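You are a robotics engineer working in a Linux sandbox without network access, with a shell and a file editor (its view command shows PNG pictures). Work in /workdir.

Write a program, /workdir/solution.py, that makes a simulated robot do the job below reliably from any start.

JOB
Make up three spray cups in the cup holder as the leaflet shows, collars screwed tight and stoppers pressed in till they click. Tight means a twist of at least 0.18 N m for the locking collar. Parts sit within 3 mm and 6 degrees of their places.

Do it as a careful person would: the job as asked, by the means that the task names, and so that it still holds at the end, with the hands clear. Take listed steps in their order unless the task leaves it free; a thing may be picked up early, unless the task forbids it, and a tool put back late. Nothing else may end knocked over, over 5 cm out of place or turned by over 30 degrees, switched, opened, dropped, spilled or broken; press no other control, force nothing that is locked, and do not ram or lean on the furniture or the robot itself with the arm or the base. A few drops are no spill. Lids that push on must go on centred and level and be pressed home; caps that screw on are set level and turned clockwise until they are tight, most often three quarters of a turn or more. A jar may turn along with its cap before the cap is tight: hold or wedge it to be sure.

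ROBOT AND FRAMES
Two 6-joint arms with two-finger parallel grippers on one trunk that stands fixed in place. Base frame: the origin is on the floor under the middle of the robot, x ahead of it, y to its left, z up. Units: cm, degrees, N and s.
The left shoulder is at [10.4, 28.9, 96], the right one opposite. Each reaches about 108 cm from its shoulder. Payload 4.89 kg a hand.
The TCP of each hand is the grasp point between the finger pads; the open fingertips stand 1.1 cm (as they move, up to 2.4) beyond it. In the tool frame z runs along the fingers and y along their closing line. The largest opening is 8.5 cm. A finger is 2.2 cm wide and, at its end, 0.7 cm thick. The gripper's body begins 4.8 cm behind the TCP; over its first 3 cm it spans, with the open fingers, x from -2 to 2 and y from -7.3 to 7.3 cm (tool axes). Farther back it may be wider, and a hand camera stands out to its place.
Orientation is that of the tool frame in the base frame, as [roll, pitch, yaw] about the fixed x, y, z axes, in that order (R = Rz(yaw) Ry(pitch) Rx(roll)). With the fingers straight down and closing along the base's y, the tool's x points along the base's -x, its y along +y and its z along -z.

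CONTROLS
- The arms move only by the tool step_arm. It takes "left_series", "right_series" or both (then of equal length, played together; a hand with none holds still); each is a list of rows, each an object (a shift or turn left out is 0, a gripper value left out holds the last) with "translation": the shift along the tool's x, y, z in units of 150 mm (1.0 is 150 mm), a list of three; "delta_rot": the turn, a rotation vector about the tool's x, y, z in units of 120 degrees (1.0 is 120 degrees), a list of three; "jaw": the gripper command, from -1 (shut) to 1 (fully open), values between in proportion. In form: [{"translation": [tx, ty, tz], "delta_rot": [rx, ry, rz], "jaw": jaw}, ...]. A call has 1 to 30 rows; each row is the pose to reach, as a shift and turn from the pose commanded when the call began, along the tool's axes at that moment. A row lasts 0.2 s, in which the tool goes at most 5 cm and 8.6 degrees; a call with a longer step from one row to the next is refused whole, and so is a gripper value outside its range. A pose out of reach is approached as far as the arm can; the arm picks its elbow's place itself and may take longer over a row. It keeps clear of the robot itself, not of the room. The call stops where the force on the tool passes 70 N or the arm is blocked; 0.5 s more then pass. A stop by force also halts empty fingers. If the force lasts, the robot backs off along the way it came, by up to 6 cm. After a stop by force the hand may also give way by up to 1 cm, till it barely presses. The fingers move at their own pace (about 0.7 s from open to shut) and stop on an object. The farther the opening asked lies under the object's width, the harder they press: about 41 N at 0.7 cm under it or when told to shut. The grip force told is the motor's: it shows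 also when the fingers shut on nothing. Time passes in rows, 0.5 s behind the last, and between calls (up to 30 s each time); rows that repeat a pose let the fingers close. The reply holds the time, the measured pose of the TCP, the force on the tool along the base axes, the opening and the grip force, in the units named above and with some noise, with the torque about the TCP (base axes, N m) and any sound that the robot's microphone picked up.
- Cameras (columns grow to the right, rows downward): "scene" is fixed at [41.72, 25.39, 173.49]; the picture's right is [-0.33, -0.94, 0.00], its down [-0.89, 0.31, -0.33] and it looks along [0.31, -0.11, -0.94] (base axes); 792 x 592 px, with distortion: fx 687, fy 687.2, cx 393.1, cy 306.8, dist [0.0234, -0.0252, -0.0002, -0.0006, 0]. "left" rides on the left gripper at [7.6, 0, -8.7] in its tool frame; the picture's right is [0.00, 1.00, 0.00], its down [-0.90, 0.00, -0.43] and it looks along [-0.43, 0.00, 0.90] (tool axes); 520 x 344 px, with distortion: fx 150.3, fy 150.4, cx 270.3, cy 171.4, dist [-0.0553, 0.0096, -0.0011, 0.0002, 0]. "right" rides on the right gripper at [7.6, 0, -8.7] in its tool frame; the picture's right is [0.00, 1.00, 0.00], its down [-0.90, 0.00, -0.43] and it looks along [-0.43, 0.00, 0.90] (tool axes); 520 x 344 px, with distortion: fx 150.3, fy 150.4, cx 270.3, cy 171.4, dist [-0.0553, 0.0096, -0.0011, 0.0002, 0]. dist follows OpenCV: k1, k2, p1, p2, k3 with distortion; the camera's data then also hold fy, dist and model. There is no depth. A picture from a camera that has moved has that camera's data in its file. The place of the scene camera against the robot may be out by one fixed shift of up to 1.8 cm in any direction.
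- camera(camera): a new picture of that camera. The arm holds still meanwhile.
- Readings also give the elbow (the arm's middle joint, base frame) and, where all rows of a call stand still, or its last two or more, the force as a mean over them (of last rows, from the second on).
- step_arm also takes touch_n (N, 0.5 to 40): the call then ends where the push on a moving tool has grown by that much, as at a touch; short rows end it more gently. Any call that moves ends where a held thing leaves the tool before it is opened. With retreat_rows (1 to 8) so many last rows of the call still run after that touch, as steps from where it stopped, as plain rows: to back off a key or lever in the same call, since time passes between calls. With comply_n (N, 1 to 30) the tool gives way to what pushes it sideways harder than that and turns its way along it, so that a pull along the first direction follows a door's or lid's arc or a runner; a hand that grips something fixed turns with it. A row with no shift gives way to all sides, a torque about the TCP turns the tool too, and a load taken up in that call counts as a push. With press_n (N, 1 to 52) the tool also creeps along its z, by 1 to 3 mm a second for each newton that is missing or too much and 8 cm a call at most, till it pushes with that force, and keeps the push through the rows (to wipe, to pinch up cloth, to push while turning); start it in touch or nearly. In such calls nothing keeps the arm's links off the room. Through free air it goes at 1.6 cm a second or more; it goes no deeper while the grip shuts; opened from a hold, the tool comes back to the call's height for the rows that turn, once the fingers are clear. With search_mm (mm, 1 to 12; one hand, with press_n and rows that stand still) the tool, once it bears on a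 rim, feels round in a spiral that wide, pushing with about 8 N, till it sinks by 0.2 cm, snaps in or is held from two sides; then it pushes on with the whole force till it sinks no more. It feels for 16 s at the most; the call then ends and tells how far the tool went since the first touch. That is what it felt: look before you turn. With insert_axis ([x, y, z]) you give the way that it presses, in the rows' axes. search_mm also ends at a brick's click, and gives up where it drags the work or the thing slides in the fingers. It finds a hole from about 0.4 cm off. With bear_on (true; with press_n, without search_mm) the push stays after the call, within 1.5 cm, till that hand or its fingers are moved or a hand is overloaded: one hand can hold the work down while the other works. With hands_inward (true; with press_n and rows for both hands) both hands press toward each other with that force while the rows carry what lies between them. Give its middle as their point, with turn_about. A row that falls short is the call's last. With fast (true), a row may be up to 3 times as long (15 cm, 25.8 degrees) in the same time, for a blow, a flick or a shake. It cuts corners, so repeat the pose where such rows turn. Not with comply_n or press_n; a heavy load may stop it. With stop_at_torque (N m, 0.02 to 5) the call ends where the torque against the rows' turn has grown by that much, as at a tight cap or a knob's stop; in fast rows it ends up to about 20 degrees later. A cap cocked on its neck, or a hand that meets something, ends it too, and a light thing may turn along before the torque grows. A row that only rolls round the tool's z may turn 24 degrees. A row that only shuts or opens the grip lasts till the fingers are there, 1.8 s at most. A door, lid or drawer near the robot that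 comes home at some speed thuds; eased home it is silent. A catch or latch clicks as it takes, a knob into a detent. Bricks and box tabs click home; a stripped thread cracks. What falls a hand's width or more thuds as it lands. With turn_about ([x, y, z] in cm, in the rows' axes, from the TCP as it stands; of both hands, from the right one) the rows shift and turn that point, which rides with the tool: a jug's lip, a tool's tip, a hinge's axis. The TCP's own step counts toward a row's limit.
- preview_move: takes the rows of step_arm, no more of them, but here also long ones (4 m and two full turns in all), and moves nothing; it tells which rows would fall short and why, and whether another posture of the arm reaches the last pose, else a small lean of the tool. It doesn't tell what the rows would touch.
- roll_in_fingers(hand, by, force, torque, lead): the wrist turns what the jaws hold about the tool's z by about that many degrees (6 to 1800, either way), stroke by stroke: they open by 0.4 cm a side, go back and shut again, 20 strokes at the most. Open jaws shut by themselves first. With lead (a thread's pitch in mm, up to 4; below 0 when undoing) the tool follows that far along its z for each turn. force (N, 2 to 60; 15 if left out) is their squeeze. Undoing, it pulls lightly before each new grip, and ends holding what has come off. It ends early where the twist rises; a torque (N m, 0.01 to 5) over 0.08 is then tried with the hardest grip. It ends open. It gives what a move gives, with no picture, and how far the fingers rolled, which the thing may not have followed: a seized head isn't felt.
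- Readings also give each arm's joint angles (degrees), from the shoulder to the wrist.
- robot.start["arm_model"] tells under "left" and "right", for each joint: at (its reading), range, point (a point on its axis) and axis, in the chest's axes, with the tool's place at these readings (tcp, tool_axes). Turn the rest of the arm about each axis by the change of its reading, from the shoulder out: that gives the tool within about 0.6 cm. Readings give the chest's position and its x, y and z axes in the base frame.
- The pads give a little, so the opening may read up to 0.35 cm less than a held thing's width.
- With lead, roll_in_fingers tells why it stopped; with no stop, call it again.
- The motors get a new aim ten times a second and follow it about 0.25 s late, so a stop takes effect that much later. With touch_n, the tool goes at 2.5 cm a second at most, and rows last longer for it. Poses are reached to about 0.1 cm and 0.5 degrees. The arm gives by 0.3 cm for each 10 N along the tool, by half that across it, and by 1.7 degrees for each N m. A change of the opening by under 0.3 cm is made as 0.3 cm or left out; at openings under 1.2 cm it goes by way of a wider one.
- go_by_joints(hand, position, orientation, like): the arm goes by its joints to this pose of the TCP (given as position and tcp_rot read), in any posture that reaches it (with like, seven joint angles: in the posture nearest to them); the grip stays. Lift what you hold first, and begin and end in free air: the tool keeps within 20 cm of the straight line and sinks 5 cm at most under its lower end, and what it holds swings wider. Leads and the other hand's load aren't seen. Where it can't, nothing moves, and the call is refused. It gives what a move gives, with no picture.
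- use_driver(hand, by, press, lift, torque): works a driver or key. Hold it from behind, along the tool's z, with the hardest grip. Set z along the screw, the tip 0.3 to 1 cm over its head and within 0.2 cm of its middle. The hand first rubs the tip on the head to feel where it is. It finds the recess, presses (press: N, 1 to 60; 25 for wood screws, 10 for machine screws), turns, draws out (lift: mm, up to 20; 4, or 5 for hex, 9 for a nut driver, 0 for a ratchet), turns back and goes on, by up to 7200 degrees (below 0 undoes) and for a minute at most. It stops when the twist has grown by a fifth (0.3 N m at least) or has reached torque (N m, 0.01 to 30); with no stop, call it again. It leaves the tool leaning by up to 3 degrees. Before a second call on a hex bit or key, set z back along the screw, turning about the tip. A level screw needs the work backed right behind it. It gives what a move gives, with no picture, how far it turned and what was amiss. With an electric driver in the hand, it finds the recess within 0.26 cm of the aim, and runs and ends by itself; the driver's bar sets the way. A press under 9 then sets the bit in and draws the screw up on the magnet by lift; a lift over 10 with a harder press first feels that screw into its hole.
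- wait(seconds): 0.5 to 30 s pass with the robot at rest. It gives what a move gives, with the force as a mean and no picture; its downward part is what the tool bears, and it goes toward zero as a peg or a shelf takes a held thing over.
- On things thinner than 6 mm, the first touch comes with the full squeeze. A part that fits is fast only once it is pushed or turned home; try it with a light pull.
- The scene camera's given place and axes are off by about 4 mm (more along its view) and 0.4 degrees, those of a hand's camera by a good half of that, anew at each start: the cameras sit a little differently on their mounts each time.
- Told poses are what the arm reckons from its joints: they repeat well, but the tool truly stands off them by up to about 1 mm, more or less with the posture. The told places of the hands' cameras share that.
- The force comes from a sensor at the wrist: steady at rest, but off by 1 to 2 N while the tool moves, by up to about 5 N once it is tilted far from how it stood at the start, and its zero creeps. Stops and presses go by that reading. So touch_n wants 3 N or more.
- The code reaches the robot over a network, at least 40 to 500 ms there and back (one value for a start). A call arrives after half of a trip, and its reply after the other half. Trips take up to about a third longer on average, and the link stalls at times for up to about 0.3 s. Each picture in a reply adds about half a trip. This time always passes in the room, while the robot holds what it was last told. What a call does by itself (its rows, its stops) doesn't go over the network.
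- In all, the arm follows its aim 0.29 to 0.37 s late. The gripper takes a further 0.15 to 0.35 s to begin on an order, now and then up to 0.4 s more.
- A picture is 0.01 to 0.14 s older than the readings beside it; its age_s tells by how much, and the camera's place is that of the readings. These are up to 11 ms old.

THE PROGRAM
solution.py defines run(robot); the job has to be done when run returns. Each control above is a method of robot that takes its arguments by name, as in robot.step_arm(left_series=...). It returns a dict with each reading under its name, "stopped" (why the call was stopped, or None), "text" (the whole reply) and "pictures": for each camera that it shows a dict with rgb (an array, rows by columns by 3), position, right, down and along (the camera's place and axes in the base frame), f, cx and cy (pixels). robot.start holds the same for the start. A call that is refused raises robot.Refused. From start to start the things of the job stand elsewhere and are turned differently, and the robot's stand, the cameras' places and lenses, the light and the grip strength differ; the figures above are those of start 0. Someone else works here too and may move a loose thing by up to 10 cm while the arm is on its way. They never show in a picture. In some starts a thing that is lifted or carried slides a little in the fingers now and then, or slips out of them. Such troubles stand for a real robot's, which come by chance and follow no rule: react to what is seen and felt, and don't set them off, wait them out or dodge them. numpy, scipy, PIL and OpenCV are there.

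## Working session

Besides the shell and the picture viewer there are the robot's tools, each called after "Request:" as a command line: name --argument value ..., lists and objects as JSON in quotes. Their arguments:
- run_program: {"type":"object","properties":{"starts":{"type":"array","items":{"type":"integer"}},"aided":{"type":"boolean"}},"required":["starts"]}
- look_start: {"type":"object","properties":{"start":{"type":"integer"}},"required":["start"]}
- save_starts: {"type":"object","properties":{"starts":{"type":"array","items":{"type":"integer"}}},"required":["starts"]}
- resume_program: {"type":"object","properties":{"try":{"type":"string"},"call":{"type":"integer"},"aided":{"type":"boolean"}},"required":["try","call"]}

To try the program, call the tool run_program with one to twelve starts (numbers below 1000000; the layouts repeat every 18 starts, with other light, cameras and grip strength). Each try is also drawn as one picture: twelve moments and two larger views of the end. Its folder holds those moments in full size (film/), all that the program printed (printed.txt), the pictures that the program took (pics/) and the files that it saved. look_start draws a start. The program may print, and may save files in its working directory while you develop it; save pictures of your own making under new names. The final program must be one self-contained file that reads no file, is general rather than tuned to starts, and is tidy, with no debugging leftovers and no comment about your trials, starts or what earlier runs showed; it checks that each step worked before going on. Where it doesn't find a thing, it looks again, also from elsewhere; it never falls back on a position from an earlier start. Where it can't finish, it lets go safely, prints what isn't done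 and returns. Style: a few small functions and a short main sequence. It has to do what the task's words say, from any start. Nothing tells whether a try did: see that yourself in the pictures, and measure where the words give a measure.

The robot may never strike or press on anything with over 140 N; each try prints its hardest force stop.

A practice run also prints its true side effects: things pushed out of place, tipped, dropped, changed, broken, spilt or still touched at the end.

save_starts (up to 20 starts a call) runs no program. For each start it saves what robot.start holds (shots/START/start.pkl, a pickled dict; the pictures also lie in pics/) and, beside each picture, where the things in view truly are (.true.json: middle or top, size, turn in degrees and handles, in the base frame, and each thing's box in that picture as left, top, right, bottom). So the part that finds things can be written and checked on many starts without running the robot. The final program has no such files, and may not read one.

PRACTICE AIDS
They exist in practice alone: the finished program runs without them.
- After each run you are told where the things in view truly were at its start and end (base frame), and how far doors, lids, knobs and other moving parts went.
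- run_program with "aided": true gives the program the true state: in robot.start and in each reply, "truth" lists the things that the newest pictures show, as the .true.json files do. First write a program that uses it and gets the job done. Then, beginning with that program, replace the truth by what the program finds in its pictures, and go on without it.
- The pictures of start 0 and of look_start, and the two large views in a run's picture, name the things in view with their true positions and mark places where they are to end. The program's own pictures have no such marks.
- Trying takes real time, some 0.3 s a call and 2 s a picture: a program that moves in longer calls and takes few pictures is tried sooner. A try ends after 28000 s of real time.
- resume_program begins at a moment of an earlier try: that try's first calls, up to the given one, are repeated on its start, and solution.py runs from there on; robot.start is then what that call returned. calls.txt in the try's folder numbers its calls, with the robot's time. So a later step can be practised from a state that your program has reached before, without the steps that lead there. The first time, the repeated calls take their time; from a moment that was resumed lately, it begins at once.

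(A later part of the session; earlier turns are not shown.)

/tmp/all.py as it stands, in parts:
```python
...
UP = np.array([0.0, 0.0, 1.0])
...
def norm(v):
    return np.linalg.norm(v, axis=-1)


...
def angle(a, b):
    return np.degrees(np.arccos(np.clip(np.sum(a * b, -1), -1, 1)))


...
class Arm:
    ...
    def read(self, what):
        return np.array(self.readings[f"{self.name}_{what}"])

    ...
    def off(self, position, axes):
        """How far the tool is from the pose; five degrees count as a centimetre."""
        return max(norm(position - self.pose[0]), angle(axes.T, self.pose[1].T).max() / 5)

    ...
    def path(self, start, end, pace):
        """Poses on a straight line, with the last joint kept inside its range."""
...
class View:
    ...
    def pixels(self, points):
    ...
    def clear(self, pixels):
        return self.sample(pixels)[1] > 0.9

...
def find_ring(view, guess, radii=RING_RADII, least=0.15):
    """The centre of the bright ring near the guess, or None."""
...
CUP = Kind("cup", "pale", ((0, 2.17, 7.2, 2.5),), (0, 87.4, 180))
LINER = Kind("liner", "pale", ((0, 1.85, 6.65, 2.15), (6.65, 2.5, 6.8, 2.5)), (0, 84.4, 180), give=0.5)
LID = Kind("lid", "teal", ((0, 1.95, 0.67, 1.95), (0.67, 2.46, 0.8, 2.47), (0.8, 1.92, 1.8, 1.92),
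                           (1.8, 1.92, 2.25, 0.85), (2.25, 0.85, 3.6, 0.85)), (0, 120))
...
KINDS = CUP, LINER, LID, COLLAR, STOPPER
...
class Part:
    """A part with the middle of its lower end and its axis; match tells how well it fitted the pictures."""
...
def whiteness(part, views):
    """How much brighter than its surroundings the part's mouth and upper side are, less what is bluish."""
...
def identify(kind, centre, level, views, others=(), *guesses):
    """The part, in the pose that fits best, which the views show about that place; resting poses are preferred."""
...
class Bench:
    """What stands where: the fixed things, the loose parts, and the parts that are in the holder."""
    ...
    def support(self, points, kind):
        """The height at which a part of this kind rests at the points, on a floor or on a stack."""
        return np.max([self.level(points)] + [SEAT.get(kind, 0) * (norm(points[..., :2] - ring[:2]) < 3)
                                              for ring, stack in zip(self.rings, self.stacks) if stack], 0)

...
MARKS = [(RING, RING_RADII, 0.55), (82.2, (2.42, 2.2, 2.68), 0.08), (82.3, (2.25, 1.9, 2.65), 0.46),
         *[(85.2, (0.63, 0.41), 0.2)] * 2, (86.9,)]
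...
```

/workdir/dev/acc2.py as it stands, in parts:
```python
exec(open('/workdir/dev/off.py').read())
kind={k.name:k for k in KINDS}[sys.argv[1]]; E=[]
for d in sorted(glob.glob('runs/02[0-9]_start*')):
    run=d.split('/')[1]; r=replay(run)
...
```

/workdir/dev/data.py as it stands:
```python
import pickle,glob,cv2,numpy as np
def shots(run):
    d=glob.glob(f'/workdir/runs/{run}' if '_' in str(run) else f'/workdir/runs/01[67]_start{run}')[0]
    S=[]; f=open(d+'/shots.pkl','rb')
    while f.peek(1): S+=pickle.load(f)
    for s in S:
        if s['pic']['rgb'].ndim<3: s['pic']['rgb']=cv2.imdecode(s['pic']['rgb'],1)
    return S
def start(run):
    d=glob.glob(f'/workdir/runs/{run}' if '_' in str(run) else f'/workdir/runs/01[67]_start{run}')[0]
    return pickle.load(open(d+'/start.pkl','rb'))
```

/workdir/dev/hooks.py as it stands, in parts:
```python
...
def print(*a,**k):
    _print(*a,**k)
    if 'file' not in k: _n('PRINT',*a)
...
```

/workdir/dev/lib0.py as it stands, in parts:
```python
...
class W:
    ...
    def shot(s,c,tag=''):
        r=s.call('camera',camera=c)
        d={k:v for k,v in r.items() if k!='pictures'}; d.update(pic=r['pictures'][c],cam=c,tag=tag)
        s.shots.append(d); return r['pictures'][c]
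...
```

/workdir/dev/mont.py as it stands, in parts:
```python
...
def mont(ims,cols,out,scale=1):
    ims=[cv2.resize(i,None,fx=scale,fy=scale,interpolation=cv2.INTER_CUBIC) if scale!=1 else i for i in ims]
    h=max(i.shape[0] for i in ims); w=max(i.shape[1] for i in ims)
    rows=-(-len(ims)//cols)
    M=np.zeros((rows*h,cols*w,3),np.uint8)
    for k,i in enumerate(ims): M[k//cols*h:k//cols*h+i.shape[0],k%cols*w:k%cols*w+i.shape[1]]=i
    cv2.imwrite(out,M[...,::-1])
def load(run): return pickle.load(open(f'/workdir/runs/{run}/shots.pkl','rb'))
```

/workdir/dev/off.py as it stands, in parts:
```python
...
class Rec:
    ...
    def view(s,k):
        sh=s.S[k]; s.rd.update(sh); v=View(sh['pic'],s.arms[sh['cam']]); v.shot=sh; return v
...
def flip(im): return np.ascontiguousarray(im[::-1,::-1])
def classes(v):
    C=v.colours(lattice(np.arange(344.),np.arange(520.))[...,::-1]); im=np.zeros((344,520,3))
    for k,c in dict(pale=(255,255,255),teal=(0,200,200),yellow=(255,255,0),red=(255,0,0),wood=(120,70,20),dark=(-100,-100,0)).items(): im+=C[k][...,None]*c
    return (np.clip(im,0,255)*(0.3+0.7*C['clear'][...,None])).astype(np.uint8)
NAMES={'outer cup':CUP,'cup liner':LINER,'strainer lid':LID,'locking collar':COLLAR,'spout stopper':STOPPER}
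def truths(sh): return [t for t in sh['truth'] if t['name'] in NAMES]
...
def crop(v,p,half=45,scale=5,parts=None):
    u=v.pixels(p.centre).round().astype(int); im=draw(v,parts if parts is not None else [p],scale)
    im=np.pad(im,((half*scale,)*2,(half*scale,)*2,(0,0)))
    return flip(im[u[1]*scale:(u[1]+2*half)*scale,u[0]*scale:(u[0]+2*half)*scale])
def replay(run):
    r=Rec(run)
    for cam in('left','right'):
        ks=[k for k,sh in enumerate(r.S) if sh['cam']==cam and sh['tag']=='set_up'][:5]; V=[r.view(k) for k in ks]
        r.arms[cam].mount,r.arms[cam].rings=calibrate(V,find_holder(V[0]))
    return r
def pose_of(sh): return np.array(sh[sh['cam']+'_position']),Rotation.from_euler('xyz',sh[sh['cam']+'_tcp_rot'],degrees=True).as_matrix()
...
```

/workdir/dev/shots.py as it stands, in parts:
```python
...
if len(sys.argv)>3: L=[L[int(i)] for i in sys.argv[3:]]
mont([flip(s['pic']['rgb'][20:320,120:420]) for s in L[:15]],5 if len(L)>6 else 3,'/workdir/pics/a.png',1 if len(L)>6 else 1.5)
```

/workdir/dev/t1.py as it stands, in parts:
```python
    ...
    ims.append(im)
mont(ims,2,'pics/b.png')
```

```bash
cd /workdir && cat > /tmp/a.py <<'E'
exec(open('/workdir/dev/off.py').read())
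ims=[]
for run,c in ('027_start272',[71.2, 24.5, 78.6]),('027_start266',[78.0, 19.0, 78.6]):
    r=replay(run); A=[r.view(k) for k in range(18) if k not in (1,2,3,4,10,11,12,13)]
    b=Bench(r.arms['left'].rings,A); c=np.array(c)
    near=sorted(A, key=lambda view: norm(view.position - c) + 50 * ~view.clear(view.pixels(c)))[:5]
    for kind in CUP,LINER:
        p=identify(kind,c,b.support(c,kind),near,[]); print(run,kind.name,p.centre,p.tilt,p.match,whiteness(p,near),[whiteness(p,[v]) for v in near])
    print([(v.shot['cam'],v.bench_tone) for v in near])
    ims+=[crop(v,p,40,3) for v in near]
mont(ims,5,'pics/a.png')
E
python /tmp/a.py
```

```text
027_start272 cup [71.41 24.65 78.42] 5.508350323633257 0.6389570587508046 0.439295 [np.float32(0.48369765), np.float32(0.44972682), np.float32(0.42432475), np.float32(0.42345914), np.float32(0.439295)]
027_start272 liner [71.16 24.54 78.61] 0.44038466000618853 0.6743833795788436 0.4378512 [np.float32(0.48108476), np.float32(0.4378512), np.float32(0.44012356), np.float32(0.3833438), np.float32(0.41870612)]
[('left', array([-0.23,  0.05,  4.92], dtype=float32)), ('left', array([-0.23,  0.05,  4.92], dtype=float32)), ('left', array([-0.23,  0.05,  4.92], dtype=float32)), ('left', array([-0.23,  0.05,  4.92], dtype=float32)), ('left', array([-0.23,  0.05,  4.92], dtype=float32))]
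027_start266 cup [78.04 18.89 78.69] 0.5280917849192072 0.4283577232296959 0.39252687 [np.float32(0.53308654), np.float32(0.39252687), np.float32(0.36860585), np.float32(0.37851715), np.float32(0.42769647)]
027_start266 liner [78.05 18.85 78.61] 0.27768354287211017 0.6334033603671892 0.5185671 [np.float32(0.5289388), np.float32(0.499969), np.float32(0.5733597), np.float32(0.5185671), np.float32(0.471447)]
[('left', array([-0.28,  0.02,  5.22], dtype=float32)), ('left', array([-0.28,  0.02,  5.22], dtype=float32)), ('left', array([-0.28,  0.02,  5.22], dtype=float32)), ('left', array([-0.28,  0.02,  5.22], dtype=float32)), ('left', array([-0.28,  0.02,  5.22], dtype=float32))]
```

View /workdir/pics/a.png

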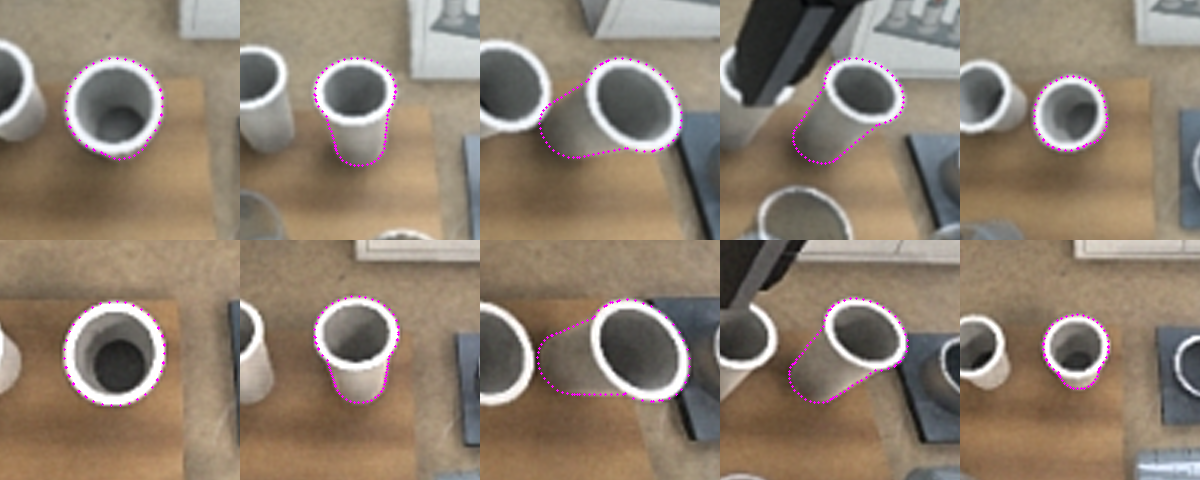

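```bash
cd /workdir && grep '^#' runs/027_start119/log.txt | awk '/c291 PLAN/{p=1} p' | grep -v tighten | head -75 | cut -c1-130 | grep -v 'load err' ; grep -E '^(29[6-9]|30[0-9]|31[0-4]) ' runs/027_start119/log.txt | cut -c1-170; grep '^#' runs/027_start119/log.txt | grep 'load err' | sed -n '11,32p' | cut -c1-60 | paste - - -
```

```text
# t626 c291 PLAN collar [ 70.67 -39.54  75.97] 0 right lean 0 h 0.4 tw 180 cost 0.4 | tilt 0 roll 2 -> [72.99  7.73 82.5 ] tilt 0 
# t647 c295 approach True 0.70 err [-0.1  -0.12  0.03] tilt 0/0
# t656 c299 picked -0.09 36.0
# t672 c306 lowered short 0.78 F [-0.8  0.8  0.8] BLOCKED
# t676 c310 lowered short 0.86 F [-0.6  0.2  1.2] BLOCKED
# t681 c314 lowered short 0.89 F [0.2 0.2 0.1] BLOCKED
# t686 c318 lowered short 0.85 F [-0.1  0.5  1.8] BLOCKED
# t691 c322 lowered short 0.88 F [ 0.  -0.2  1. ] BLOCKED
# t696 c326 lowered short 0.87 F [-0.3  0.3  0.7] BLOCKED
# t701 c330 lowered short 0.87 F [-0.5  0.1  0.8] BLOCKED
# t706 c334 lowered short 0.9 F [-0.1  0.1  2.3] BLOCKED
# t711 c338 lowered short 0.9 F [-0.1  0.3  1.4] BLOCKED
# t713 c339 PRINT collar 3: the collar does not go in
# t728 c346 lowered short 0.01 F [-0.5  0.6  1.1] 
# t781 c380 FOUND cup:0 liner:0 lid:0 collar:3 stopper:3 sock 2 minmatch 0.53
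# t798 c383 sight right 2 3 [0.14 0.01] 1.0 err [ 0.08 -0.15 -0.  ] tilt 0/0
# t798 c383 PLAN collar [ 71.24 -29.64  75.9 ] 0 right lean 0 h 0.4 tw 180 cost 0.4 | tilt 0 roll 5 -> [73.08  7.65 82.5 ] tilt 0 
# t815 c387 approach True 0.70 err [-0.07 -0.11  0.01] tilt 0/0
# t823 c391 picked -0.09 36.2
# t837 c398 lowered short 0.51 F [ 0.3 -0.1  1. ] BLOCKED
# t842 c402 lowered short 0.84 F [0.  0.3 0.5] BLOCKED
# t847 c406 lowered short 0.87 F [0.3 0.5 0.7] BLOCKED
# t852 c410 lowered short 0.86 F [0.2 0.6 0.7] BLOCKED
# t857 c414 lowered short 0.88 F [0.1 0.6 1. ] BLOCKED
# t862 c418 lowered short 0.72 F [0.3 0.3 1.1] BLOCKED
# t867 c422 lowered short 0.88 F [0.  0.4 1. ] BLOCKED
# t872 c426 lowered short 0.87 F [0.3 0.5 1.4] BLOCKED
# t877 c430 lowered short 0.85 F [-0.1  0.7  0.7] BLOCKED
# t878 c431 PRINT collar 3: the collar does not go in
# t894 c438 lowered short 0.01 F [0.7 0.5 1.2] 
# t943 c473 FOUND cup:0 liner:0 lid:0 collar:3 stopper:3 sock 2 minmatch 0.51
# t957 c476 sight right 2 3 [ 0.12 -0.08] 1.0 err [ 0.06 -0.14 -0.  ] tilt 0/0
# t957 c476 PLAN collar [ 71.28 -29.68  75.94] 0 right lean 0 h 0.4 tw 180 cost 0.4 | tilt 0 roll -2 -> [73.06  7.56 82.5 ] tilt 0
# t974 c480 PRINT collar 3: a part is no longer where it was
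# t1018 c510 FOUND cup:0 liner:0 lid:0 collar:3 stopper:3 sock 2 minmatch 0.56
# t1031 c513 sight right 2 3 [ 0.1  -0.08] 0.92 err [ 0.04 -0.14 -0.  ] tilt 0/0
# t1031 c513 PLAN collar [ 70.65 -39.69  76.  ] 0 right lean 0 h 0.4 tw 180 cost 0.3 | tilt 0 roll -4 -> [73.04  7.56 82.5 ] tilt 
# t1052 c517 approach True 0.68 err [-0.13 -0.06  0.06] tilt 0/0
# t1060 c521 picked -0.01 36.1
# t1074 c528 lowered short 0.51 F [0.1 0.7 1.3] BLOCKED
# t1079 c532 lowered short 0.92 F [0.1 0.8 1.6] BLOCKED
# t1084 c536 lowered short 0.86 F [0.  0.5 0.5] BLOCKED
# t1090 c540 lowered short 0.38 F [0.1 0.3 0.2] 
# t1101 c546 sight left 2 4 [ 0.24 -0.03] 1.15 err [ 0.11  0.01 -0.  ] tilt 0/0
# t1184 c576 screwed
# t1195 c581 sight right 1 3 [ 0.02 -0.02] 1.04 err [ 0.01 -0.18 -0.  ] tilt 0/0
# t1195 c581 PLAN collar [ 65.36 -26.7   75.92] 0 right lean 0 h 0.4 tw 180 cost 0.2 | tilt 0 roll -10 -> [72.91 -1.18 82.5 ] tilt
# t1210 c585 approach True 0.73 err [-0.05 -0.1  -0.01] tilt 0/0
# t1219 c589 picked 0.03 36.4
# t1234 c597 lowered short 0.24 F [ 0.5 -0.1  0.8] 
296 t649.0 r1126 R 1  [70.7, -39.43, 81.54] [180.0, -0.1, 171.0] F [0.2, 0.5, 0.5] M [-0.03, 0.0, -0.01] o 6.77 0.0
297 t651.8 r1129 R 10 {'touch_n': 6} [70.73, -39.57, 77.61] [180.0, -0.1, 170.5] F [0.0, 0.6, 0.7] M [-0.05, -0.02, -0.01] o 6.77 0.1
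298 t654.3 r1135 R 4  [70.73, -39.57, 77.63] [180.0, -0.1, 170.5] F [0.1, 0.4, 0.6] M [-0.02, 0.0, -0.01] o 5.68 36.3
299 t655.8 r1137 R 3  [70.72, -39.57, 79.65] [180.0, -0.1, 170.5] F [-0.2, 0.2, 0.1] M [0.0, -0.06, -0.01] o 5.68 36.0
300 t657.0 r1141 R 2  [70.68, -39.55, 86.97] [180.0, -0.1, 170.5] F [-0.1, 0.4, -0.2] M [-0.04, -0.04, -0.01] o 5.68 36.3
301 t659.9 r1147 R 6  [65.56, -15.27, 87.03] [-180.0, 0.2, -156.2] F [-0.1, 0.3, 0.4] M [-0.02, 0.01, -0.02] o 5.68 36.1
302 t661.5 r1151 R 4  [65.37, 3.42, 88.05] [-179.8, -0.3, -131.9] F [-0.2, 0.5, 0.7] M [-0.03, -0.08, -0.02] o 5.68 35.8
303 t662.6 r1154 R 2  [73.01, 7.67, 88.9] [179.9, 0.0, -130.4] F [-0.3, 0.4, 0.1] M [-0.04, -0.05, -0.01] o 5.68 35.7
304 t664.5 r1158 R 1  [73.14, 7.77, 88.89] [179.9, 0.1, -129.9] F [-0.4, 0.5, 0.3] M [-0.05, -0.08, 0.0] o 5.68 36.7
305 camera right shot 69
306 t671.6 r1176 R 30 {'touch_n': 4} [73.03, 7.83, 84.87] [-179.7, 0.3, -129.9] F [-0.8, 0.8, 0.8] M [-0.08, -0.13, -0.02] o 5.68 35.8 stopped in row 30 (right hand): the
307 t672.9 r1179 R 3  [72.99, 7.8, 85.61] [-179.7, 0.3, -129.9] F [0.0, 0.6, 0.0] M [-0.07, -0.02, -0.04] o 5.68 36.3
308 t673.9 r1181 R 1  [73.23, 7.81, 85.51] [179.9, 0.0, -129.9] F [0.1, 0.4, 0.3] M [-0.05, -0.03, 0.0] o 5.68 36.2
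309 camera right shot 70
310 t676.4 r1191 R 12 {'touch_n': 4} [73.16, 7.81, 84.95] [179.9, 0.0, -129.9] F [-0.6, 0.2, 1.2] M [-0.04, -0.03, 0.02] o 5.68 36.4 stopped in row 7 (right hand): the fo
311 t677.8 r1195 R 3  [73.16, 7.84, 85.69] [179.9, 0.0, -129.9] F [-0.3, 0.5, 0.5] M [-0.05, -0.06, -0.02] o 5.68 35.7
312 t678.8 r1198 R 1  [72.97, 7.66, 85.6] [-179.8, -0.4, -129.9] F [0.0, 0.7, 0.3] M [-0.05, -0.01, -0.01] o 5.68 36.1
313 camera right shot 71
314 t681.4 r1206 R 12 {'touch_n': 4} [72.96, 7.61, 84.98] [-179.9, -0.1, -130.0] F [0.2, 0.2, 0.1] M [-0.02, 0.03, 0.0] o 5.68 35.8 stopped in row 8 (right hand): the for
# t664 c305 load err [-0.02 -0.12  0.09] tilt 0/0	# t674 c309 load err [-0.03 -0.09  0.01] tilt 0/0	# t679 c313 load err [-0.09 -0.05  0.1 ] tilt 0/1
# t684 c317 load err [-0.09 -0.04  0.04] tilt 0/0	# t689 c321 load err [-0.12 -0.09  0.04] tilt 0/0	# t694 c325 load err [-0.11 -0.13  0.04] tilt 0/0
# t699 c329 load err [-0.05 -0.14  0.03] tilt 0/1	# t704 c333 load err [-0.03 -0.05  0.05] tilt 0/0	# t709 c337 load err [-0.03 -0.09  0.09] tilt 0/1
# t724 c345 load err [-0.06  0.02  0.05] tilt 0/0	# t830 c397 load err [-0.03 -0.15  0.  ] tilt 0/0	# t840 c401 load err [-0.02 -0.1  -0.03] tilt 0/0
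# t844 c405 load err [-0.04 -0.14 -0.04] tilt 0/1	# t849 c409 load err [-0.01 -0.2   0.09] tilt 0/0	# t854 c413 load err [ 0.02 -0.12  0.08] tilt 0/0
# t859 c417 load err [ 0.01 -0.13  0.02] tilt 0/0	# t864 c421 load err [ 0.01 -0.14  0.03] tilt 0/0	# t869 c425 load err [-0.01 -0.17  0.04] tilt 0/1
# t874 c429 load err [ 0.02 -0.14  0.03] tilt 0/1	# t890 c437 load err [-0.13 -0.05  0.  ] tilt 1/1	# t1067 c527 load err [-0.02 -0.13  0.1 ] tilt 0/0
# t1077 c531 load err [-0.1  -0.1   0.12] tilt 0/0		
```

```bash
cd /workdir && cat > /tmp/a.py <<'E'
exec(open('/workdir/dev/off.py').read())
r=replay('027_start272'); ims=[]
for k in (14,15,16):
    v=r.view(k); ims+=[flip(v.lens['rgb']),flip(classes(v))]
mont(ims,2,'pics/a.png')
ims=[]
for run,ns in ('027_start251',(391,426,516,315)),('027_start119',(291,305,309,313)),('027_start270',(261,259,278,282)):
    r=replay(run)
    for n in ns:
        k=[k for k,sh in enumerate(r.S) if sh['n']==n][0]; v=r.view(k); p,ax=pose_of(v.shot)
        ts=[t for t in truths(v.shot) if t['name']=='strainer lid']; t=min(ts,key=lambda t:norm((t['centre']-(p if v.shot['tag']!='sight' else v.position))[:2]))
        L=Part(LID,np.array(t['centre'])-1.8*UP,UP); ims.append(crop(v,L,50,3,[L] if v.shot['tag']=='sight' else []))
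mont(ims,4,'pics/b.png')
E
python /tmp/a.py
```

```text
(no output)
```

View /workdir/pics/a.png

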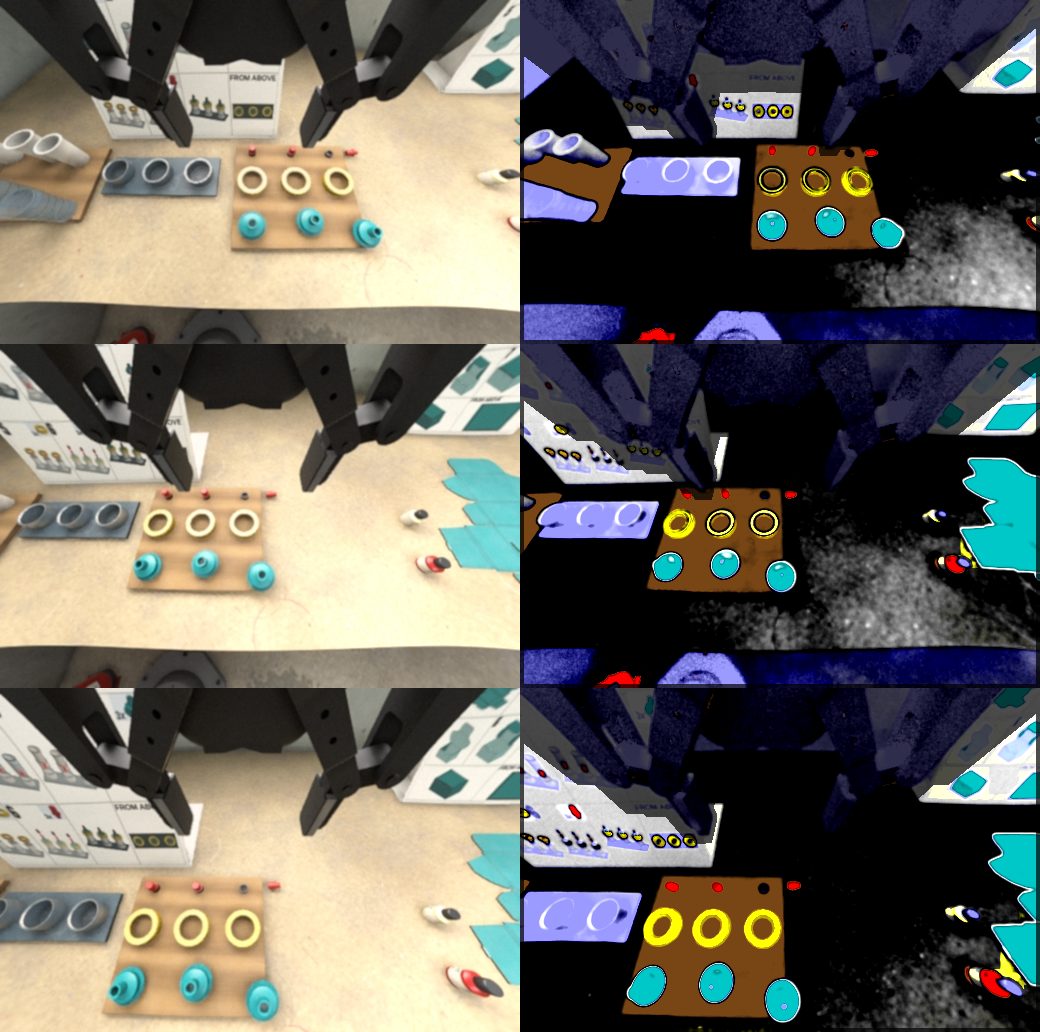

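View /workdir/pics/b.png

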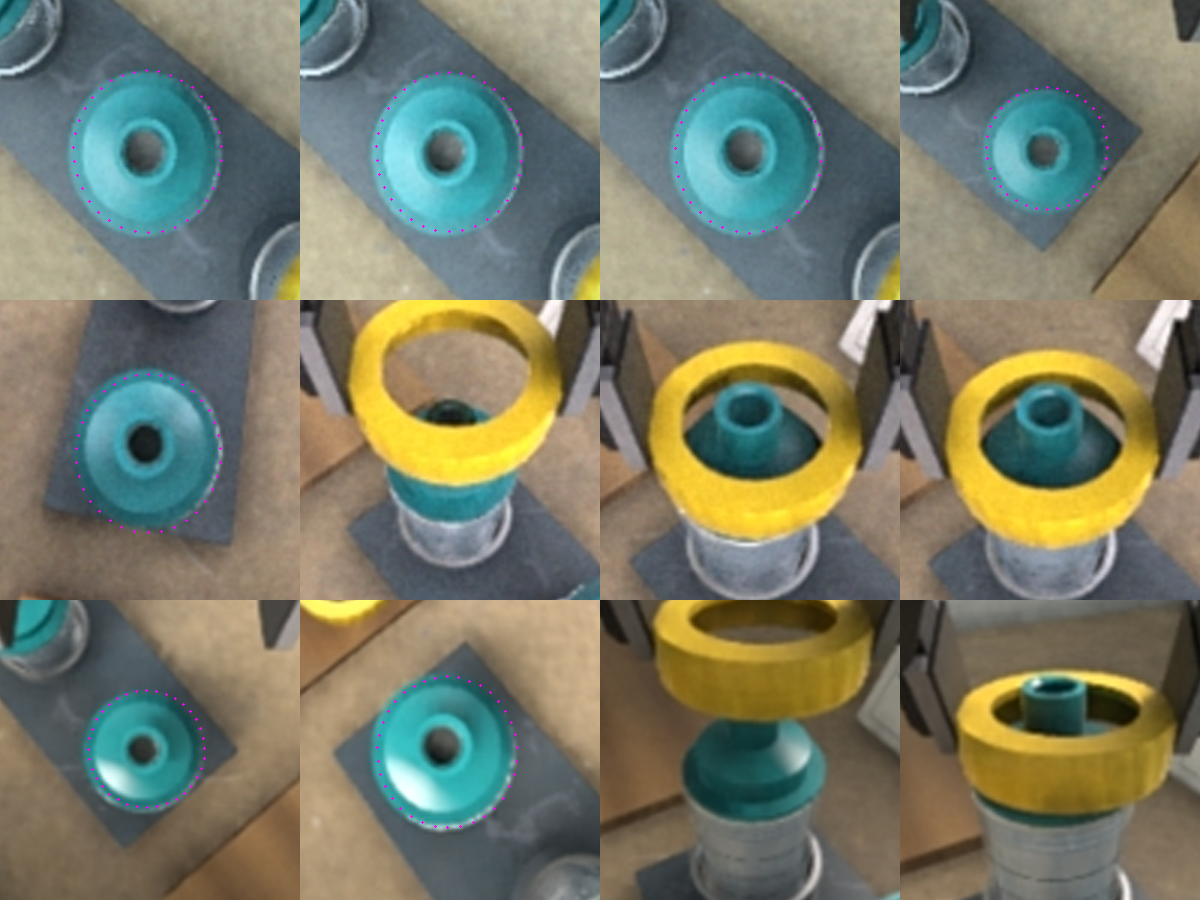

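```bash
cd /workdir && cat > /tmp/a.py <<'E'
exec(open('/workdir/dev/off.py').read())
import pickle,re
rows=[]
for d in sorted(glob.glob('runs/02[0-9]_start*')):
    if not os.path.exists(d+'/shots.pkl'): continue
    f=open(d+'/shots.pkl','rb'); S=[]
    while f.peek(1): S+=[{k:v for k,v in s.items() if k!='pic'} for s in pickle.load(f)]
    log=open(d+'/log.txt').read(); L={int(a):float(b) for a,b in re.findall(r'c(\d+) lowered short (\S+)',log)}
    P={int(m[0]):np.array(eval(m[1])) for m in re.findall(r'\n(\d+) t\S+ r\d+ [LR] \d+ \{.touch_n.: 4\} (\[[^\]]*\])',log)}
    prev=None
    for sh in S:
        if sh['tag']!='lower' or 'truth' not in sh: continue
        p,ax=pose_of(sh); n=min([k for k in L if k>sh['n']],default=None)
        if n is None or n-sh['n']>2 or n not in P: continue
        c=[t for t in sh['truth'] if t['name']=='locking collar' and norm(p-t['centre'])<3.5 and t['centre'][2]>82.6]
        if not c: continue
        lid=min([t for t in sh['truth'] if t['name']=='strainer lid'],key=lambda t:norm(np.subtract(t['centre'],c[0]['centre'])))
        off=(np.subtract(c[0]['centre'],lid['centre'])+P[n]-p)[:2]
        rows.append((d[5:],sh['n'],*off,L[n],angle(ax[:,2],-UP),prev is None or sh['n']-prev>6,*((off@ax[:2,:2])))); prev=sh['n']
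R=np.array([r[2:] for r in rows],float); dist=norm(R[:,:2])
for a,b in zip(np.arange(0,.5,.05),np.arange(.05,.55,.05)):
    m=(dist>=a)&(dist<b); print(f'{a:.2f}',m.sum(),'in',(R[m,2]<.45).sum(),np.sort(R[m,2])[::max(m.sum()//14,1)])
first=R[:,4]>0; print('first tries',first.sum(),'in',(R[first,2]<.45).sum(),'tool-frame mean',R[first,5:].mean(0),'sd',R[first,5:].std(0),'base',R[first,:2].mean(0),R[first,:2].std(0))
for r in rows:
    if r[6] and r[4]>.45: print(r[:2],np.array(r[2:],float))
E
python /tmp/a.py
```

```text
0.00 25 in 19 [-0.26 -0.05 -0.05 -0.05 -0.03 -0.02  0.    0.    0.    0.08  0.23  0.24  0.26  0.33  0.37  0.38  0.38  0.41  0.42  0.45  0.52  0.52  0.53  0.56  0.58]
0.05 48 in 39 [-0.26 -0.2  -0.09 -0.07 -0.02  0.02  0.03  0.09  0.15  0.26  0.31  0.35  0.39  0.46  0.51  0.54]
0.10 66 in 36 [-0.36 -0.26 -0.12 -0.07 -0.02  0.05  0.17  0.25  0.4   0.46  0.51  0.57  0.67  0.75  0.76  0.79  0.87]
0.15 44 in 12 [-0.29 -0.02  0.01  0.38  0.45  0.57  0.67  0.69  0.74  0.77  0.79  0.81  0.84  0.87  0.88]
0.20 40 in 9 [-0.32 -0.27 -0.03  0.21  0.36  0.51  0.6   0.67  0.71  0.75  0.75  0.77  0.78  0.79  0.82  0.84  0.85  0.86  0.88  0.92]
0.25 34 in 1 [-0.31  0.66  0.67  0.74  0.75  0.77  0.79  0.8   0.8   0.82  0.83  0.85  0.87  0.88  0.89  0.91  0.93]
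0.30 17 in 0 [0.7  0.72 0.78 0.79 0.79 0.8  0.86 0.87 0.89 0.89 0.92 0.92 0.92 0.93 0.94 0.94 1.  ]
0.35 20 in 0 [0.49 0.72 0.77 0.79 0.8  0.82 0.83 0.85 0.85 0.87 0.89 0.9  0.91 0.92 0.93 0.95 0.95 0.96 0.97 0.97]
0.40 12 in 0 [0.67 0.69 0.79 0.81 0.83 0.85 0.85 0.9  0.9  0.93 0.94 0.96]
0.45 13 in 0 [0.75 0.83 0.85 0.86 0.9  0.91 0.91 0.91 0.92 0.93 0.93 0.93 0.94]
first tries 127 in 71 tool-frame mean [-0.01 -0.05] sd [0.09 0.13] base [ 0.06 -0.03] [0.12 0.1 ]
('020_start52', 392) [ 0.21 -0.15  0.87  0.42  1.    0.07 -0.25]
('020_start58', 314) [-0.05 -0.02  0.5   0.36  1.    0.05  0.03]
('020_start58', 381) [ 0.14  0.09  0.78  0.28  1.   -0.13 -0.1 ]
('020_start58', 444) [ 0.15 -0.07  0.7   0.22  1.   -0.01 -0.16]
('020_start61', 405) [ 0.25  0.01  0.81  0.32  1.   -0.09 -0.23]
('020_start66', 395) [ 0.11 -0.05  0.72 15.1   1.   -0.01 -0.12]
('020_start67', 306) [ 0.03  0.11  0.46  0.14  1.   -0.1   0.05]
('020_start67', 367) [-0.03  0.03  0.53  0.58  1.   -0.01  0.04]
('020_start67', 426) [-0.06  0.04  0.54  0.32  1.   -0.    0.07]
('021_start101', 501) [ 0.12  0.01  0.85  0.41  1.   -0.05 -0.11]
('021_start101', 571) [ 0.25 -0.04  0.79  0.22  1.   -0.09 -0.24]
('021_start104', 415) [ 0.16  0.    0.75  0.1   1.   -0.1  -0.12]
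('021_start104', 478) [ 0.15  0.07  0.79  0.14  1.   -0.14 -0.1 ]
('021_start104', 537) [ 0.07  0.05  0.74  0.3   1.   -0.08 -0.04]
('021_start105', 460) [ 0.06  0.02  0.48  0.22  1.   -0.05 -0.03]
('021_start110', 397) [ 0.23  0.    0.77  0.28  1.   -0.15 -0.18]
('022_start100', 261) [ 0.13  0.01  0.75  0.3   1.   -0.09 -0.09]
('022_start100', 335) [ 0.11  0.01  0.48  0.6   1.   -0.05 -0.1 ]
('022_start113', 264) [ 0.03 -0.02  0.52  0.2   1.   -0.   -0.04]
('022_start114', 434) [-0.11  0.13  0.67  0.14  1.   -0.09  0.15]
('022_start115', 365) [ 0.09  0.13  0.79  0.51  1.   -0.16  0.01]
('022_start115', 427) [ 0.05  0.11  0.47  0.28  1.   -0.12  0.01]
('022_start115', 486) [ 0.13  0.25  0.74  0.6   1.   -0.28  0.01]
('022_start116', 320) [ 0.14 -0.1   0.81  0.41  1.   -0.01 -0.17]
('022_start118', 259) [ 0.08 -0.19  0.74  0.3   1.    0.1  -0.18]
('022_start118', 327) [ 0.29 -0.16  0.79  0.32  1.    0.05 -0.33]
('022_start118', 389) [ 0.09 -0.12  0.52  0.22  1.    0.08 -0.13]
('022_start121', 451) [ 0.1  -0.04  0.66  0.14  1.   -0.02 -0.11]
('022_start121', 535) [ 0.16 -0.1   0.62  0.2   1.    0.04 -0.18]
('022_start122', 302) [ 0.1  -0.17  0.84  0.32  1.    0.07 -0.19]
('022_start122', 369) [ 0.06 -0.02  0.53  0.3   1.   -0.01 -0.06]
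('022_start122', 431) [ 0.11 -0.14  0.7   0.57  1.    0.09 -0.15]
('027_start119', 305) [ 0.09  0.06  0.78  0.14  1.   -0.1  -0.03]
('027_start119', 397) [ 0.13  0.04  0.51  0.41  1.   -0.11 -0.07]
('027_start119', 527) [ 0.03  0.06  0.51  0.1   1.   -0.07  0.02]
('027_start22', 323) [ 0.08 -0.15  0.66  0.4   1.    0.06 -0.16]
('027_start230', 265) [ 0.03 -0.2   0.75  0.14  1.    0.13 -0.15]
('027_start230', 323) [ 0.1  -0.19  0.82  0.14  1.    0.14 -0.16]
('027_start230', 377) [ 0.05 -0.01  0.54  0.14  1.   -0.01 -0.05]
('027_start251', 330) [ 0.29 -0.2   0.95 15.1   1.    0.03 -0.35]
('027_start251', 440) [ 0.43 -0.04  0.83 14.9   1.    0.17  0.39]
('027_start251', 531) [ 0.24 -0.11  0.93 14.91  1.   -0.02 -0.26]
('027_start251', 623) [ 0.32 -0.11  0.94 15.3   1.   -0.06 -0.33]
('027_start251', 714) [ 0.25 -0.23  0.93 15.3   1.    0.07 -0.33]
('027_start251', 805) [ 0.25 -0.14  0.91 15.3   1.   -0.   -0.29]
('027_start251', 899) [ 0.26 -0.29  0.85 29.8   1.   -0.21  0.31]
('027_start251', 990) [ 0.3  -0.02  0.92 15.1   1.   -0.13 -0.27]
('027_start265', 384) [ 0.05  0.14  0.52  0.2   1.   -0.15  0.03]
('027_start270', 278) [ 0.12 -0.41  0.67 29.8   1.    0.26 -0.31]
('027_start270', 373) [ 0.11 -0.17  0.71 29.61  1.    0.08 -0.18]
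('027_start270', 487) [ 0.24 -0.08  0.8   0.3   1.   -0.01 -0.25]
('027_start7', 283) [ 0.25 -0.08  0.77  0.8   1.   -0.1  -0.24]
('027_start7', 358) [ 0.22 -0.06  0.91  0.3   1.   -0.02 -0.23]
('027_start7', 421) [ 0.14 -0.02  0.78  0.2   1.   -0.03 -0.14]
```

```bash
cd /workdir && cat > /tmp/a.py <<'E'
exec(open('/workdir/dev/off.py').read())
import pickle
for run in '027_start251','027_start7','027_start230','022_start118','022_start122','022_start115','027_start270','022_start117','022_start112','027_start234':
    r=replay(run); hx,hy=np.round((r.arms['left'].rings[1,:2]-[3,4])/5)*5+[3,4]
    for cam in('left','right'):
        a=r.arms[cam]; ks=[k for k,sh in enumerate(r.S) if sh['cam']==cam and sh['tag']=='set_up'][:5]; V=[r.view(k) for k in ks]
        res=[[ (c-ring)[:2] if (c:=find_ring(v,ring)) is not None else [np.nan]*2 for ring in a.rings] for v in V]
        print(run,cam,'mount',a.mount,'ring err',(a.rings[:,:2].mean(0)-[hx,hy]),'res rms',np.sqrt(np.nanmean(np.square(res),(1,2))).round(3))
        o={}
        for k,sh in enumerate(r.S):
            if sh['cam']==cam and sh['tag']=='sight':
                v=r.view(k); i=norm(a.rings[:,:2]-v.position[:2]).argmin(); p,ax=pose_of(sh)
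                T=[t for t in truths(sh) if norm((t['centre']-a.rings[i])[:2])<.5]; lev=len(T)
                if lev>4: continue
                h,*m=MARKS[lev]; c=find_ring(v,np.r_[a.rings[i,:2],h],*m)
                if c is None: continue
                true=np.array([hx,hy+8.8*(i-1)]) if not lev else [t['centre'][:2] for t in T if NAMES[t['name']] is KINDS[min(lev,3)-1]][:1]
                if len(true): o.setdefault((min(lev,3),round(np.degrees(np.arctan2(ax[1,0],ax[0,0]))/30)*30,round(angle(ax[:,2],-UP)/10)*10),[]).append(c[:2]-np.ravel(true))
        print('      ',*[f'{k}x{len(v)} {np.mean(v,0)}' for k,v in o.items()])
E
python /tmp/a.py
```

```text
027_start251 left mount [0.15 0.14 0.14 0.15 0.05 0.2 ] ring err [-0.17  0.02] res rms [0.04 0.01 0.01 0.02 0.01]
       (0, -30, 0)x1 [-0.17  0.04] (1, -30, 0)x2 [-0.06 -0.01] (0, -90, 0)x1 [-0.13  0.01] (1, -90, 0)x7 [-0.04  0.02] (0, -120, 0)x1 [-0.13  0.01] (2, -30, 0)x1 [-0.14  0.12] (2, -90, 0)x3 [-0.11  0.  ] (2, -60, 0)x1 [-0.09  0.02] (3, -90, 0)x1 [-0.04 -0.04] (3, -60, 0)x7 [0.01 0.02]
027_start251 right mount [ 0.24  0.02  0.46  0.03  0.03 -0.19] ring err [ 0.   -0.05] res rms [0.01 0.02 0.04 0.02 0.02]
       (2, 30, 20)x2 [ 0.07 -0.04] (2, 60, 0)x1 [ 0.07 -0.  ] (3, 30, 20)x2 [ 0.26 -0.11] (2, 30, 0)x1 [ 0.1 -0.1] (3, 30, 0)x9 [ 0.21 -0.14] (2, 90, 0)x1 [ 0.08 -0.01] (3, 60, 0)x8 [ 0.27 -0.13]
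027_start7 left mount [ 0.07  0.07 -0.02  0.06 -0.27 -0.01] ring err [-0.12  0.05] res rms [0.02 0.01 0.01 0.01 0.02]
       (0, -90, 0)x1 [-0.11  0.05] (1, -90, 0)x2 [-0.05  0.1 ] (0, -150, 0)x1 [-0.08  0.06] (1, -120, 0)x2 [-0.07  0.07] (0, -180, 0)x1 [-0.11  0.03] (1, -180, 0)x2 [-0.03  0.11] (2, -90, 0)x1 [-0.04  0.08] (2, -120, 0)x1 [-0.06  0.07] (2, -180, 0)x1 [-0.04  0.07] (3, -150, 0)x2 [0.02 0.01] (3, 60, 0)x1 [ 0.09 -0.05]
027_start7 right mount [ 0.08  0.33  0.5   0.08  0.15 -0.16] ring err [0.03 0.02] res rms [0.02 0.01 0.03 0.01 0.01]
       (2, 90, 0)x1 [ 0.08 -0.02] (3, 90, 0)x2 [ 0.21 -0.03] (2, 150, 0)x1 [ 0.09 -0.01] (3, 120, 0)x3 [ 0.2  -0.05] (2, -180, 0)x1 [0.16 0.06] (3, 180, 0)x4 [ 0.21 -0.02]
027_start230 left mount [ 0.02  0.19  0.27  0.08 -0.24 -0.13] ring err [-0.16 -0.05] res rms [0.03 0.02 0.02 0.02 0.03]
       (0, -60, 0)x1 [-0.14 -0.03] (1, -60, 0)x2 [-0.11  0.01] (0, -90, 0)x1 [-0.11 -0.06] (1, -90, 0)x2 [-0.04  0.04] (0, -150, 0)x1 [-0.16 -0.1 ] (1, -120, 0)x2 [ 0. -0.] (2, -60, 0)x1 [-0.08  0.04] (2, -90, 0)x1 [-0.03  0.04] (2, -120, 0)x1 [-0.04  0.04] (3, -120, 0)x1 [-0.03  0.03] (3, -90, 0)x1 [-0.03  0.02]
027_start230 right mount [ 0.16 -0.05 -0.18  0.1  -0.   -0.21] ring err [ 0.01 -0.12] res rms [0.03 0.01 0.01 0.03 0.02]
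       (2, 60, 0)x1 [ 0.05 -0.05] (3, 60, 0)x3 [ 0.11 -0.13] (2, 90, 0)x1 [ 0.09 -0.09] (3, 90, 0)x3 [ 0.12 -0.08] (2, 120, 0)x1 [ 0.08 -0.07] (3, 120, 0)x4 [ 0.13 -0.04]
022_start118 left mount [ 0.16  0.14  0.41  0.11 -0.01  0.24] ring err [-0.03  0.02] res rms [0.01 0.02 0.02 0.02 0.01]
       (0, -60, 0)x1 [-0.07 -0.02] (1, -60, 0)x2 [0.02 0.02] (0, -90, 0)x1 [-0.04  0.04] (1, -90, 0)x2 [0.06 0.03] (0, -120, 0)x1 [-0.03  0.02] (1, -120, 0)x2 [-0.03  0.04] (2, -60, 0)x1 [0.06 0.09] (2, -90, 0)x1 [ 0.05 -0.  ] (2, -120, 0)x1 [0.04 0.07] (3, -120, 0)x1 [0.04 0.1 ] (3, -90, 0)x1 [0.09 0.04]
022_start118 right mount [-0.02  0.02 -0.23 -0.02 -0.02 -0.26] ring err [-0.   -0.12] res rms [0.03 0.02 0.03 0.02 0.01]
       (2, 60, 0)x1 [ 0.1  -0.17] (3, 60, 0)x3 [ 0.18 -0.15] (2, 90, 0)x1 [ 0.12 -0.17] (3, 90, 0)x3 [ 0.21 -0.17] (2, 120, 0)x1 [ 0.15 -0.03] (3, 120, 0)x6 [ 0.14 -0.12]
022_start122 left mount [-0.05  0.01  0.05  0.2  -0.22  0.22] ring err [-0.07  0.01] res rms [0.03 0.02 0.02 0.01 0.02]
       (0, -60, 0)x2 [-0.08  0.01] (0, -120, 0)x1 [-0.05  0.03] (1, -60, 0)x2 [-0.    0.09] (0, -90, 0)x1 [-0.06  0.02] (1, -90, 0)x2 [0.04 0.06] (0, -150, 0)x1 [-0.03  0.01] (1, -120, 0)x2 [0.01 0.02] (2, -60, 0)x1 [-0.    0.05] (2, -90, 0)x1 [0.02 0.04] (2, -120, 0)x1 [-0.04  0.1 ] (3, -120, 0)x1 [ 0.16 -0.01]
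022_start122 right mount [-0.05 -0.03  0.32  0.15  0.06 -0.24] ring err [-0.08 -0.06] res rms [0.02 0.01 0.02 0.02 0.02]
       (0, 120, 0)x1 [-0.07 -0.02] (0, 90, 0)x1 [-0.11  0.01] (2, 60, 0)x1 [-0.09 -0.09] (3, 60, 0)x3 [ 0.07 -0.16] (2, 90, 0)x1 [ 0.02 -0.13] (3, 90, 0)x4 [ 0.04 -0.08] (2, 120, 0)x1 [ 0.04 -0.06] (3, 120, 0)x6 [ 0.09 -0.12]
022_start115 left mount [ 0.11  0.29  0.1   0.15 -0.23 -0.01] ring err [-0.14 -0.01] res rms [0.01 0.02 0.01 0.02 0.01]
       (0, -90, 0)x1 [-0.15 -0.05] (1, -90, 0)x4 [-0.03  0.01] (0, -150, 0)x1 [-0.14 -0.05] (1, -120, 0)x2 [-0.05 -0.02] (0, -180, 0)x1 [-0.15 -0.06] (1, -180, 0)x4 [-0.05 -0.  ] (2, -90, 0)x1 [-0.09  0.01] (2, -120, 0)x1 [ 0.01 -0.01] (2, -180, 0)x1 [-0.02 -0.01] (3, -150, 0)x2 [-0.01 -0.02] (3, 60, 0)x1 [-0.04 -0.09]
022_start115 right mount [-0.09  0.3   0.16 -0.01 -0.   -0.15] ring err [-0.11  0.04] res rms [0.01 0.01 0.02 0.02 0.01]
       (1, -180, 0)x2 [0.02 0.15] (1, 150, 0)x2 [0.02 0.08] (2, 120, 0)x1 [0.07 0.05] (3, 90, 0)x3 [-0.02 -0.03] (2, 150, 0)x1 [0.1 0.1] (3, 120, 0)x3 [0.   0.08] (2, -180, 0)x1 [-0.02  0.16] (3, 180, 0)x4 [0.04 0.08]
027_start270 left mount [ 0.11  0.05 -0.13 -0.05 -0.05  0.13] ring err [-0.1   0.08] res rms [0.02 0.03 0.01 0.03 0.02]
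       (0, -60, 0)x1 [-0.07 -0.01] (1, -60, 0)x2 [-0.06 -0.  ] (0, -90, 0)x1 [-0.1  0. ] (1, -90, 0)x2 [-0.09  0.1 ] (0, -30, 0)x1 [-0.01  0.  ] (1, -120, 0)x2 [-0.11  0.07] (2, -60, 0)x1 [-0.04  0.07] (2, -90, 0)x1 [-0.02  0.1 ] (2, -120, 0)x1 [-0.04  0.11] (3, -60, 0)x2 [-0.01  0.08] (3, -90, 0)x4 [-0.02  0.09]
027_start270 right mount [ 0.07  0.04 -0.32 -0.2   0.13 -0.13] ring err [ 0.03 -0.14] res rms [0.01 0.03 0.02 0.02 0.02]
       (2, 60, 20)x1 [ 0.13 -0.08] (3, 60, 20)x4 [ 0.22 -0.14] (2, 60, 0)x2 [ 0.11 -0.15] (3, 60, 0)x6 [ 0.14 -0.16]
022_start117 left mount [-0.08 -0.15  0.   -0.04 -0.28 -0.15] ring err [-0.01  0.05] res rms [0.02 0.01 0.02 0.02 0.01]
       (0, -150, 0)x1 [0.   0.07] (1, -150, 0)x2 [0.11 0.1 ] (0, 180, 0)x1 [-0.03  0.04] (1, 150, 0)x2 [0.1  0.05] (0, -180, 0)x1 [-0.03  0.05] (1, 180, 0)x2 [0.07 0.11] (2, -150, 0)x1 [0.04 0.08] (2, 150, 0)x1 [0.03 0.04] (2, 180, 0)x1 [0.04 0.11] (3, 180, 0)x1 [0.06 0.01] (3, 150, 0)x1 [ 0.09 -0.  ]
022_start117 right mount [ 0.04  0.11 -0.28  0.01 -0.27 -0.29] ring err [-0.07 -0.08] res rms [0.02 0.01 0.02 0.01 0.02]
       (2, 120, 0)x1 [-0.   -0.09] (3, 120, 0)x3 [ 0.07 -0.06] (2, 150, 0)x1 [-0.01 -0.07] (3, 150, 0)x3 [ 0.08 -0.1 ] (2, -150, 0)x1 [-0.03 -0.02] (3, -150, 0)x4 [-0.   -0.07]
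022_start112 left mount [-0.07  0.3   0.05 -0.07 -0.13 -0.14] ring err [-0.09 -0.01] res rms [0.01 0.03 0.01 0.01 0.01]
       (0, -90, 0)x1 [-0.07 -0.04] (1, -90, 0)x2 [0.04 0.01] (0, -150, 0)x1 [-0.09 -0.04] (1, -120, 0)x2 [0.01 0.02] (0, 180, 0)x1 [-0.13 -0.04] (1, -180, 0)x2 [ 0.05 -0.  ] (2, -90, 0)x1 [ 0.07 -0.01] (2, -120, 0)x1 [ 0.02 -0.03] (2, -180, 0)x1 [ 0.   -0.06] (3, -150, 0)x1 [ 0.07 -0.15]
022_start112 right mount [ 0.1   0.09  0.33 -0.2  -0.17 -0.27] ring err [-0.2  -0.08] res rms [0.03 0.01 0.02 0.02 0.01]
       (2, 120, 0)x1 [-0.12 -0.13] (3, 90, 0)x3 [-0.15 -0.1 ] (2, 150, 0)x1 [-0.11 -0.09] (3, 120, 0)x5 [-0.11 -0.08] (2, -180, 0)x1 [-0.04 -0.06] (3, 180, 0)x6 [-0.05 -0.06]
027_start234 left mount [-0.1   0.04  0.51  0.05 -0.02  0.08] ring err [-0.08 -0.08] res rms [0.02 0.01 0.01 0.03 0.03]
       (0, -60, 0)x1 [-0.03 -0.14] (1, -60, 0)x2 [ 0.02 -0.03] (0, -90, 0)x1 [-0.06 -0.14] (1, -90, 0)x2 [ 0.06 -0.01] (0, -30, 0)x1 [-0.05 -0.1 ] (1, -120, 0)x2 [ 0.11 -0.05] (2, -60, 0)x2 [ 0.07 -0.03] (2, -90, 0)x2 [ 0.09 -0.05] (2, -120, 0)x1 [ 0.02 -0.01] (3, -90, 0)x2 [-0.   -0.06] (3, -60, 0)x1 [-0.02 -0.04]
027_start234 right mount [ 0.1   0.15  0.28  0.   -0.09 -0.17] ring err [-0.12  0.02] res rms [0.03 0.02 0.02 0.03 0.02]
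       (2, 60, 20)x1 [-0.04  0.12] (3, 60, 20)x3 [-0.06  0.02] (2, 60, 0)x3 [0.02 0.02] (3, 60, 0)x6 [-0.08 -0.01]
```

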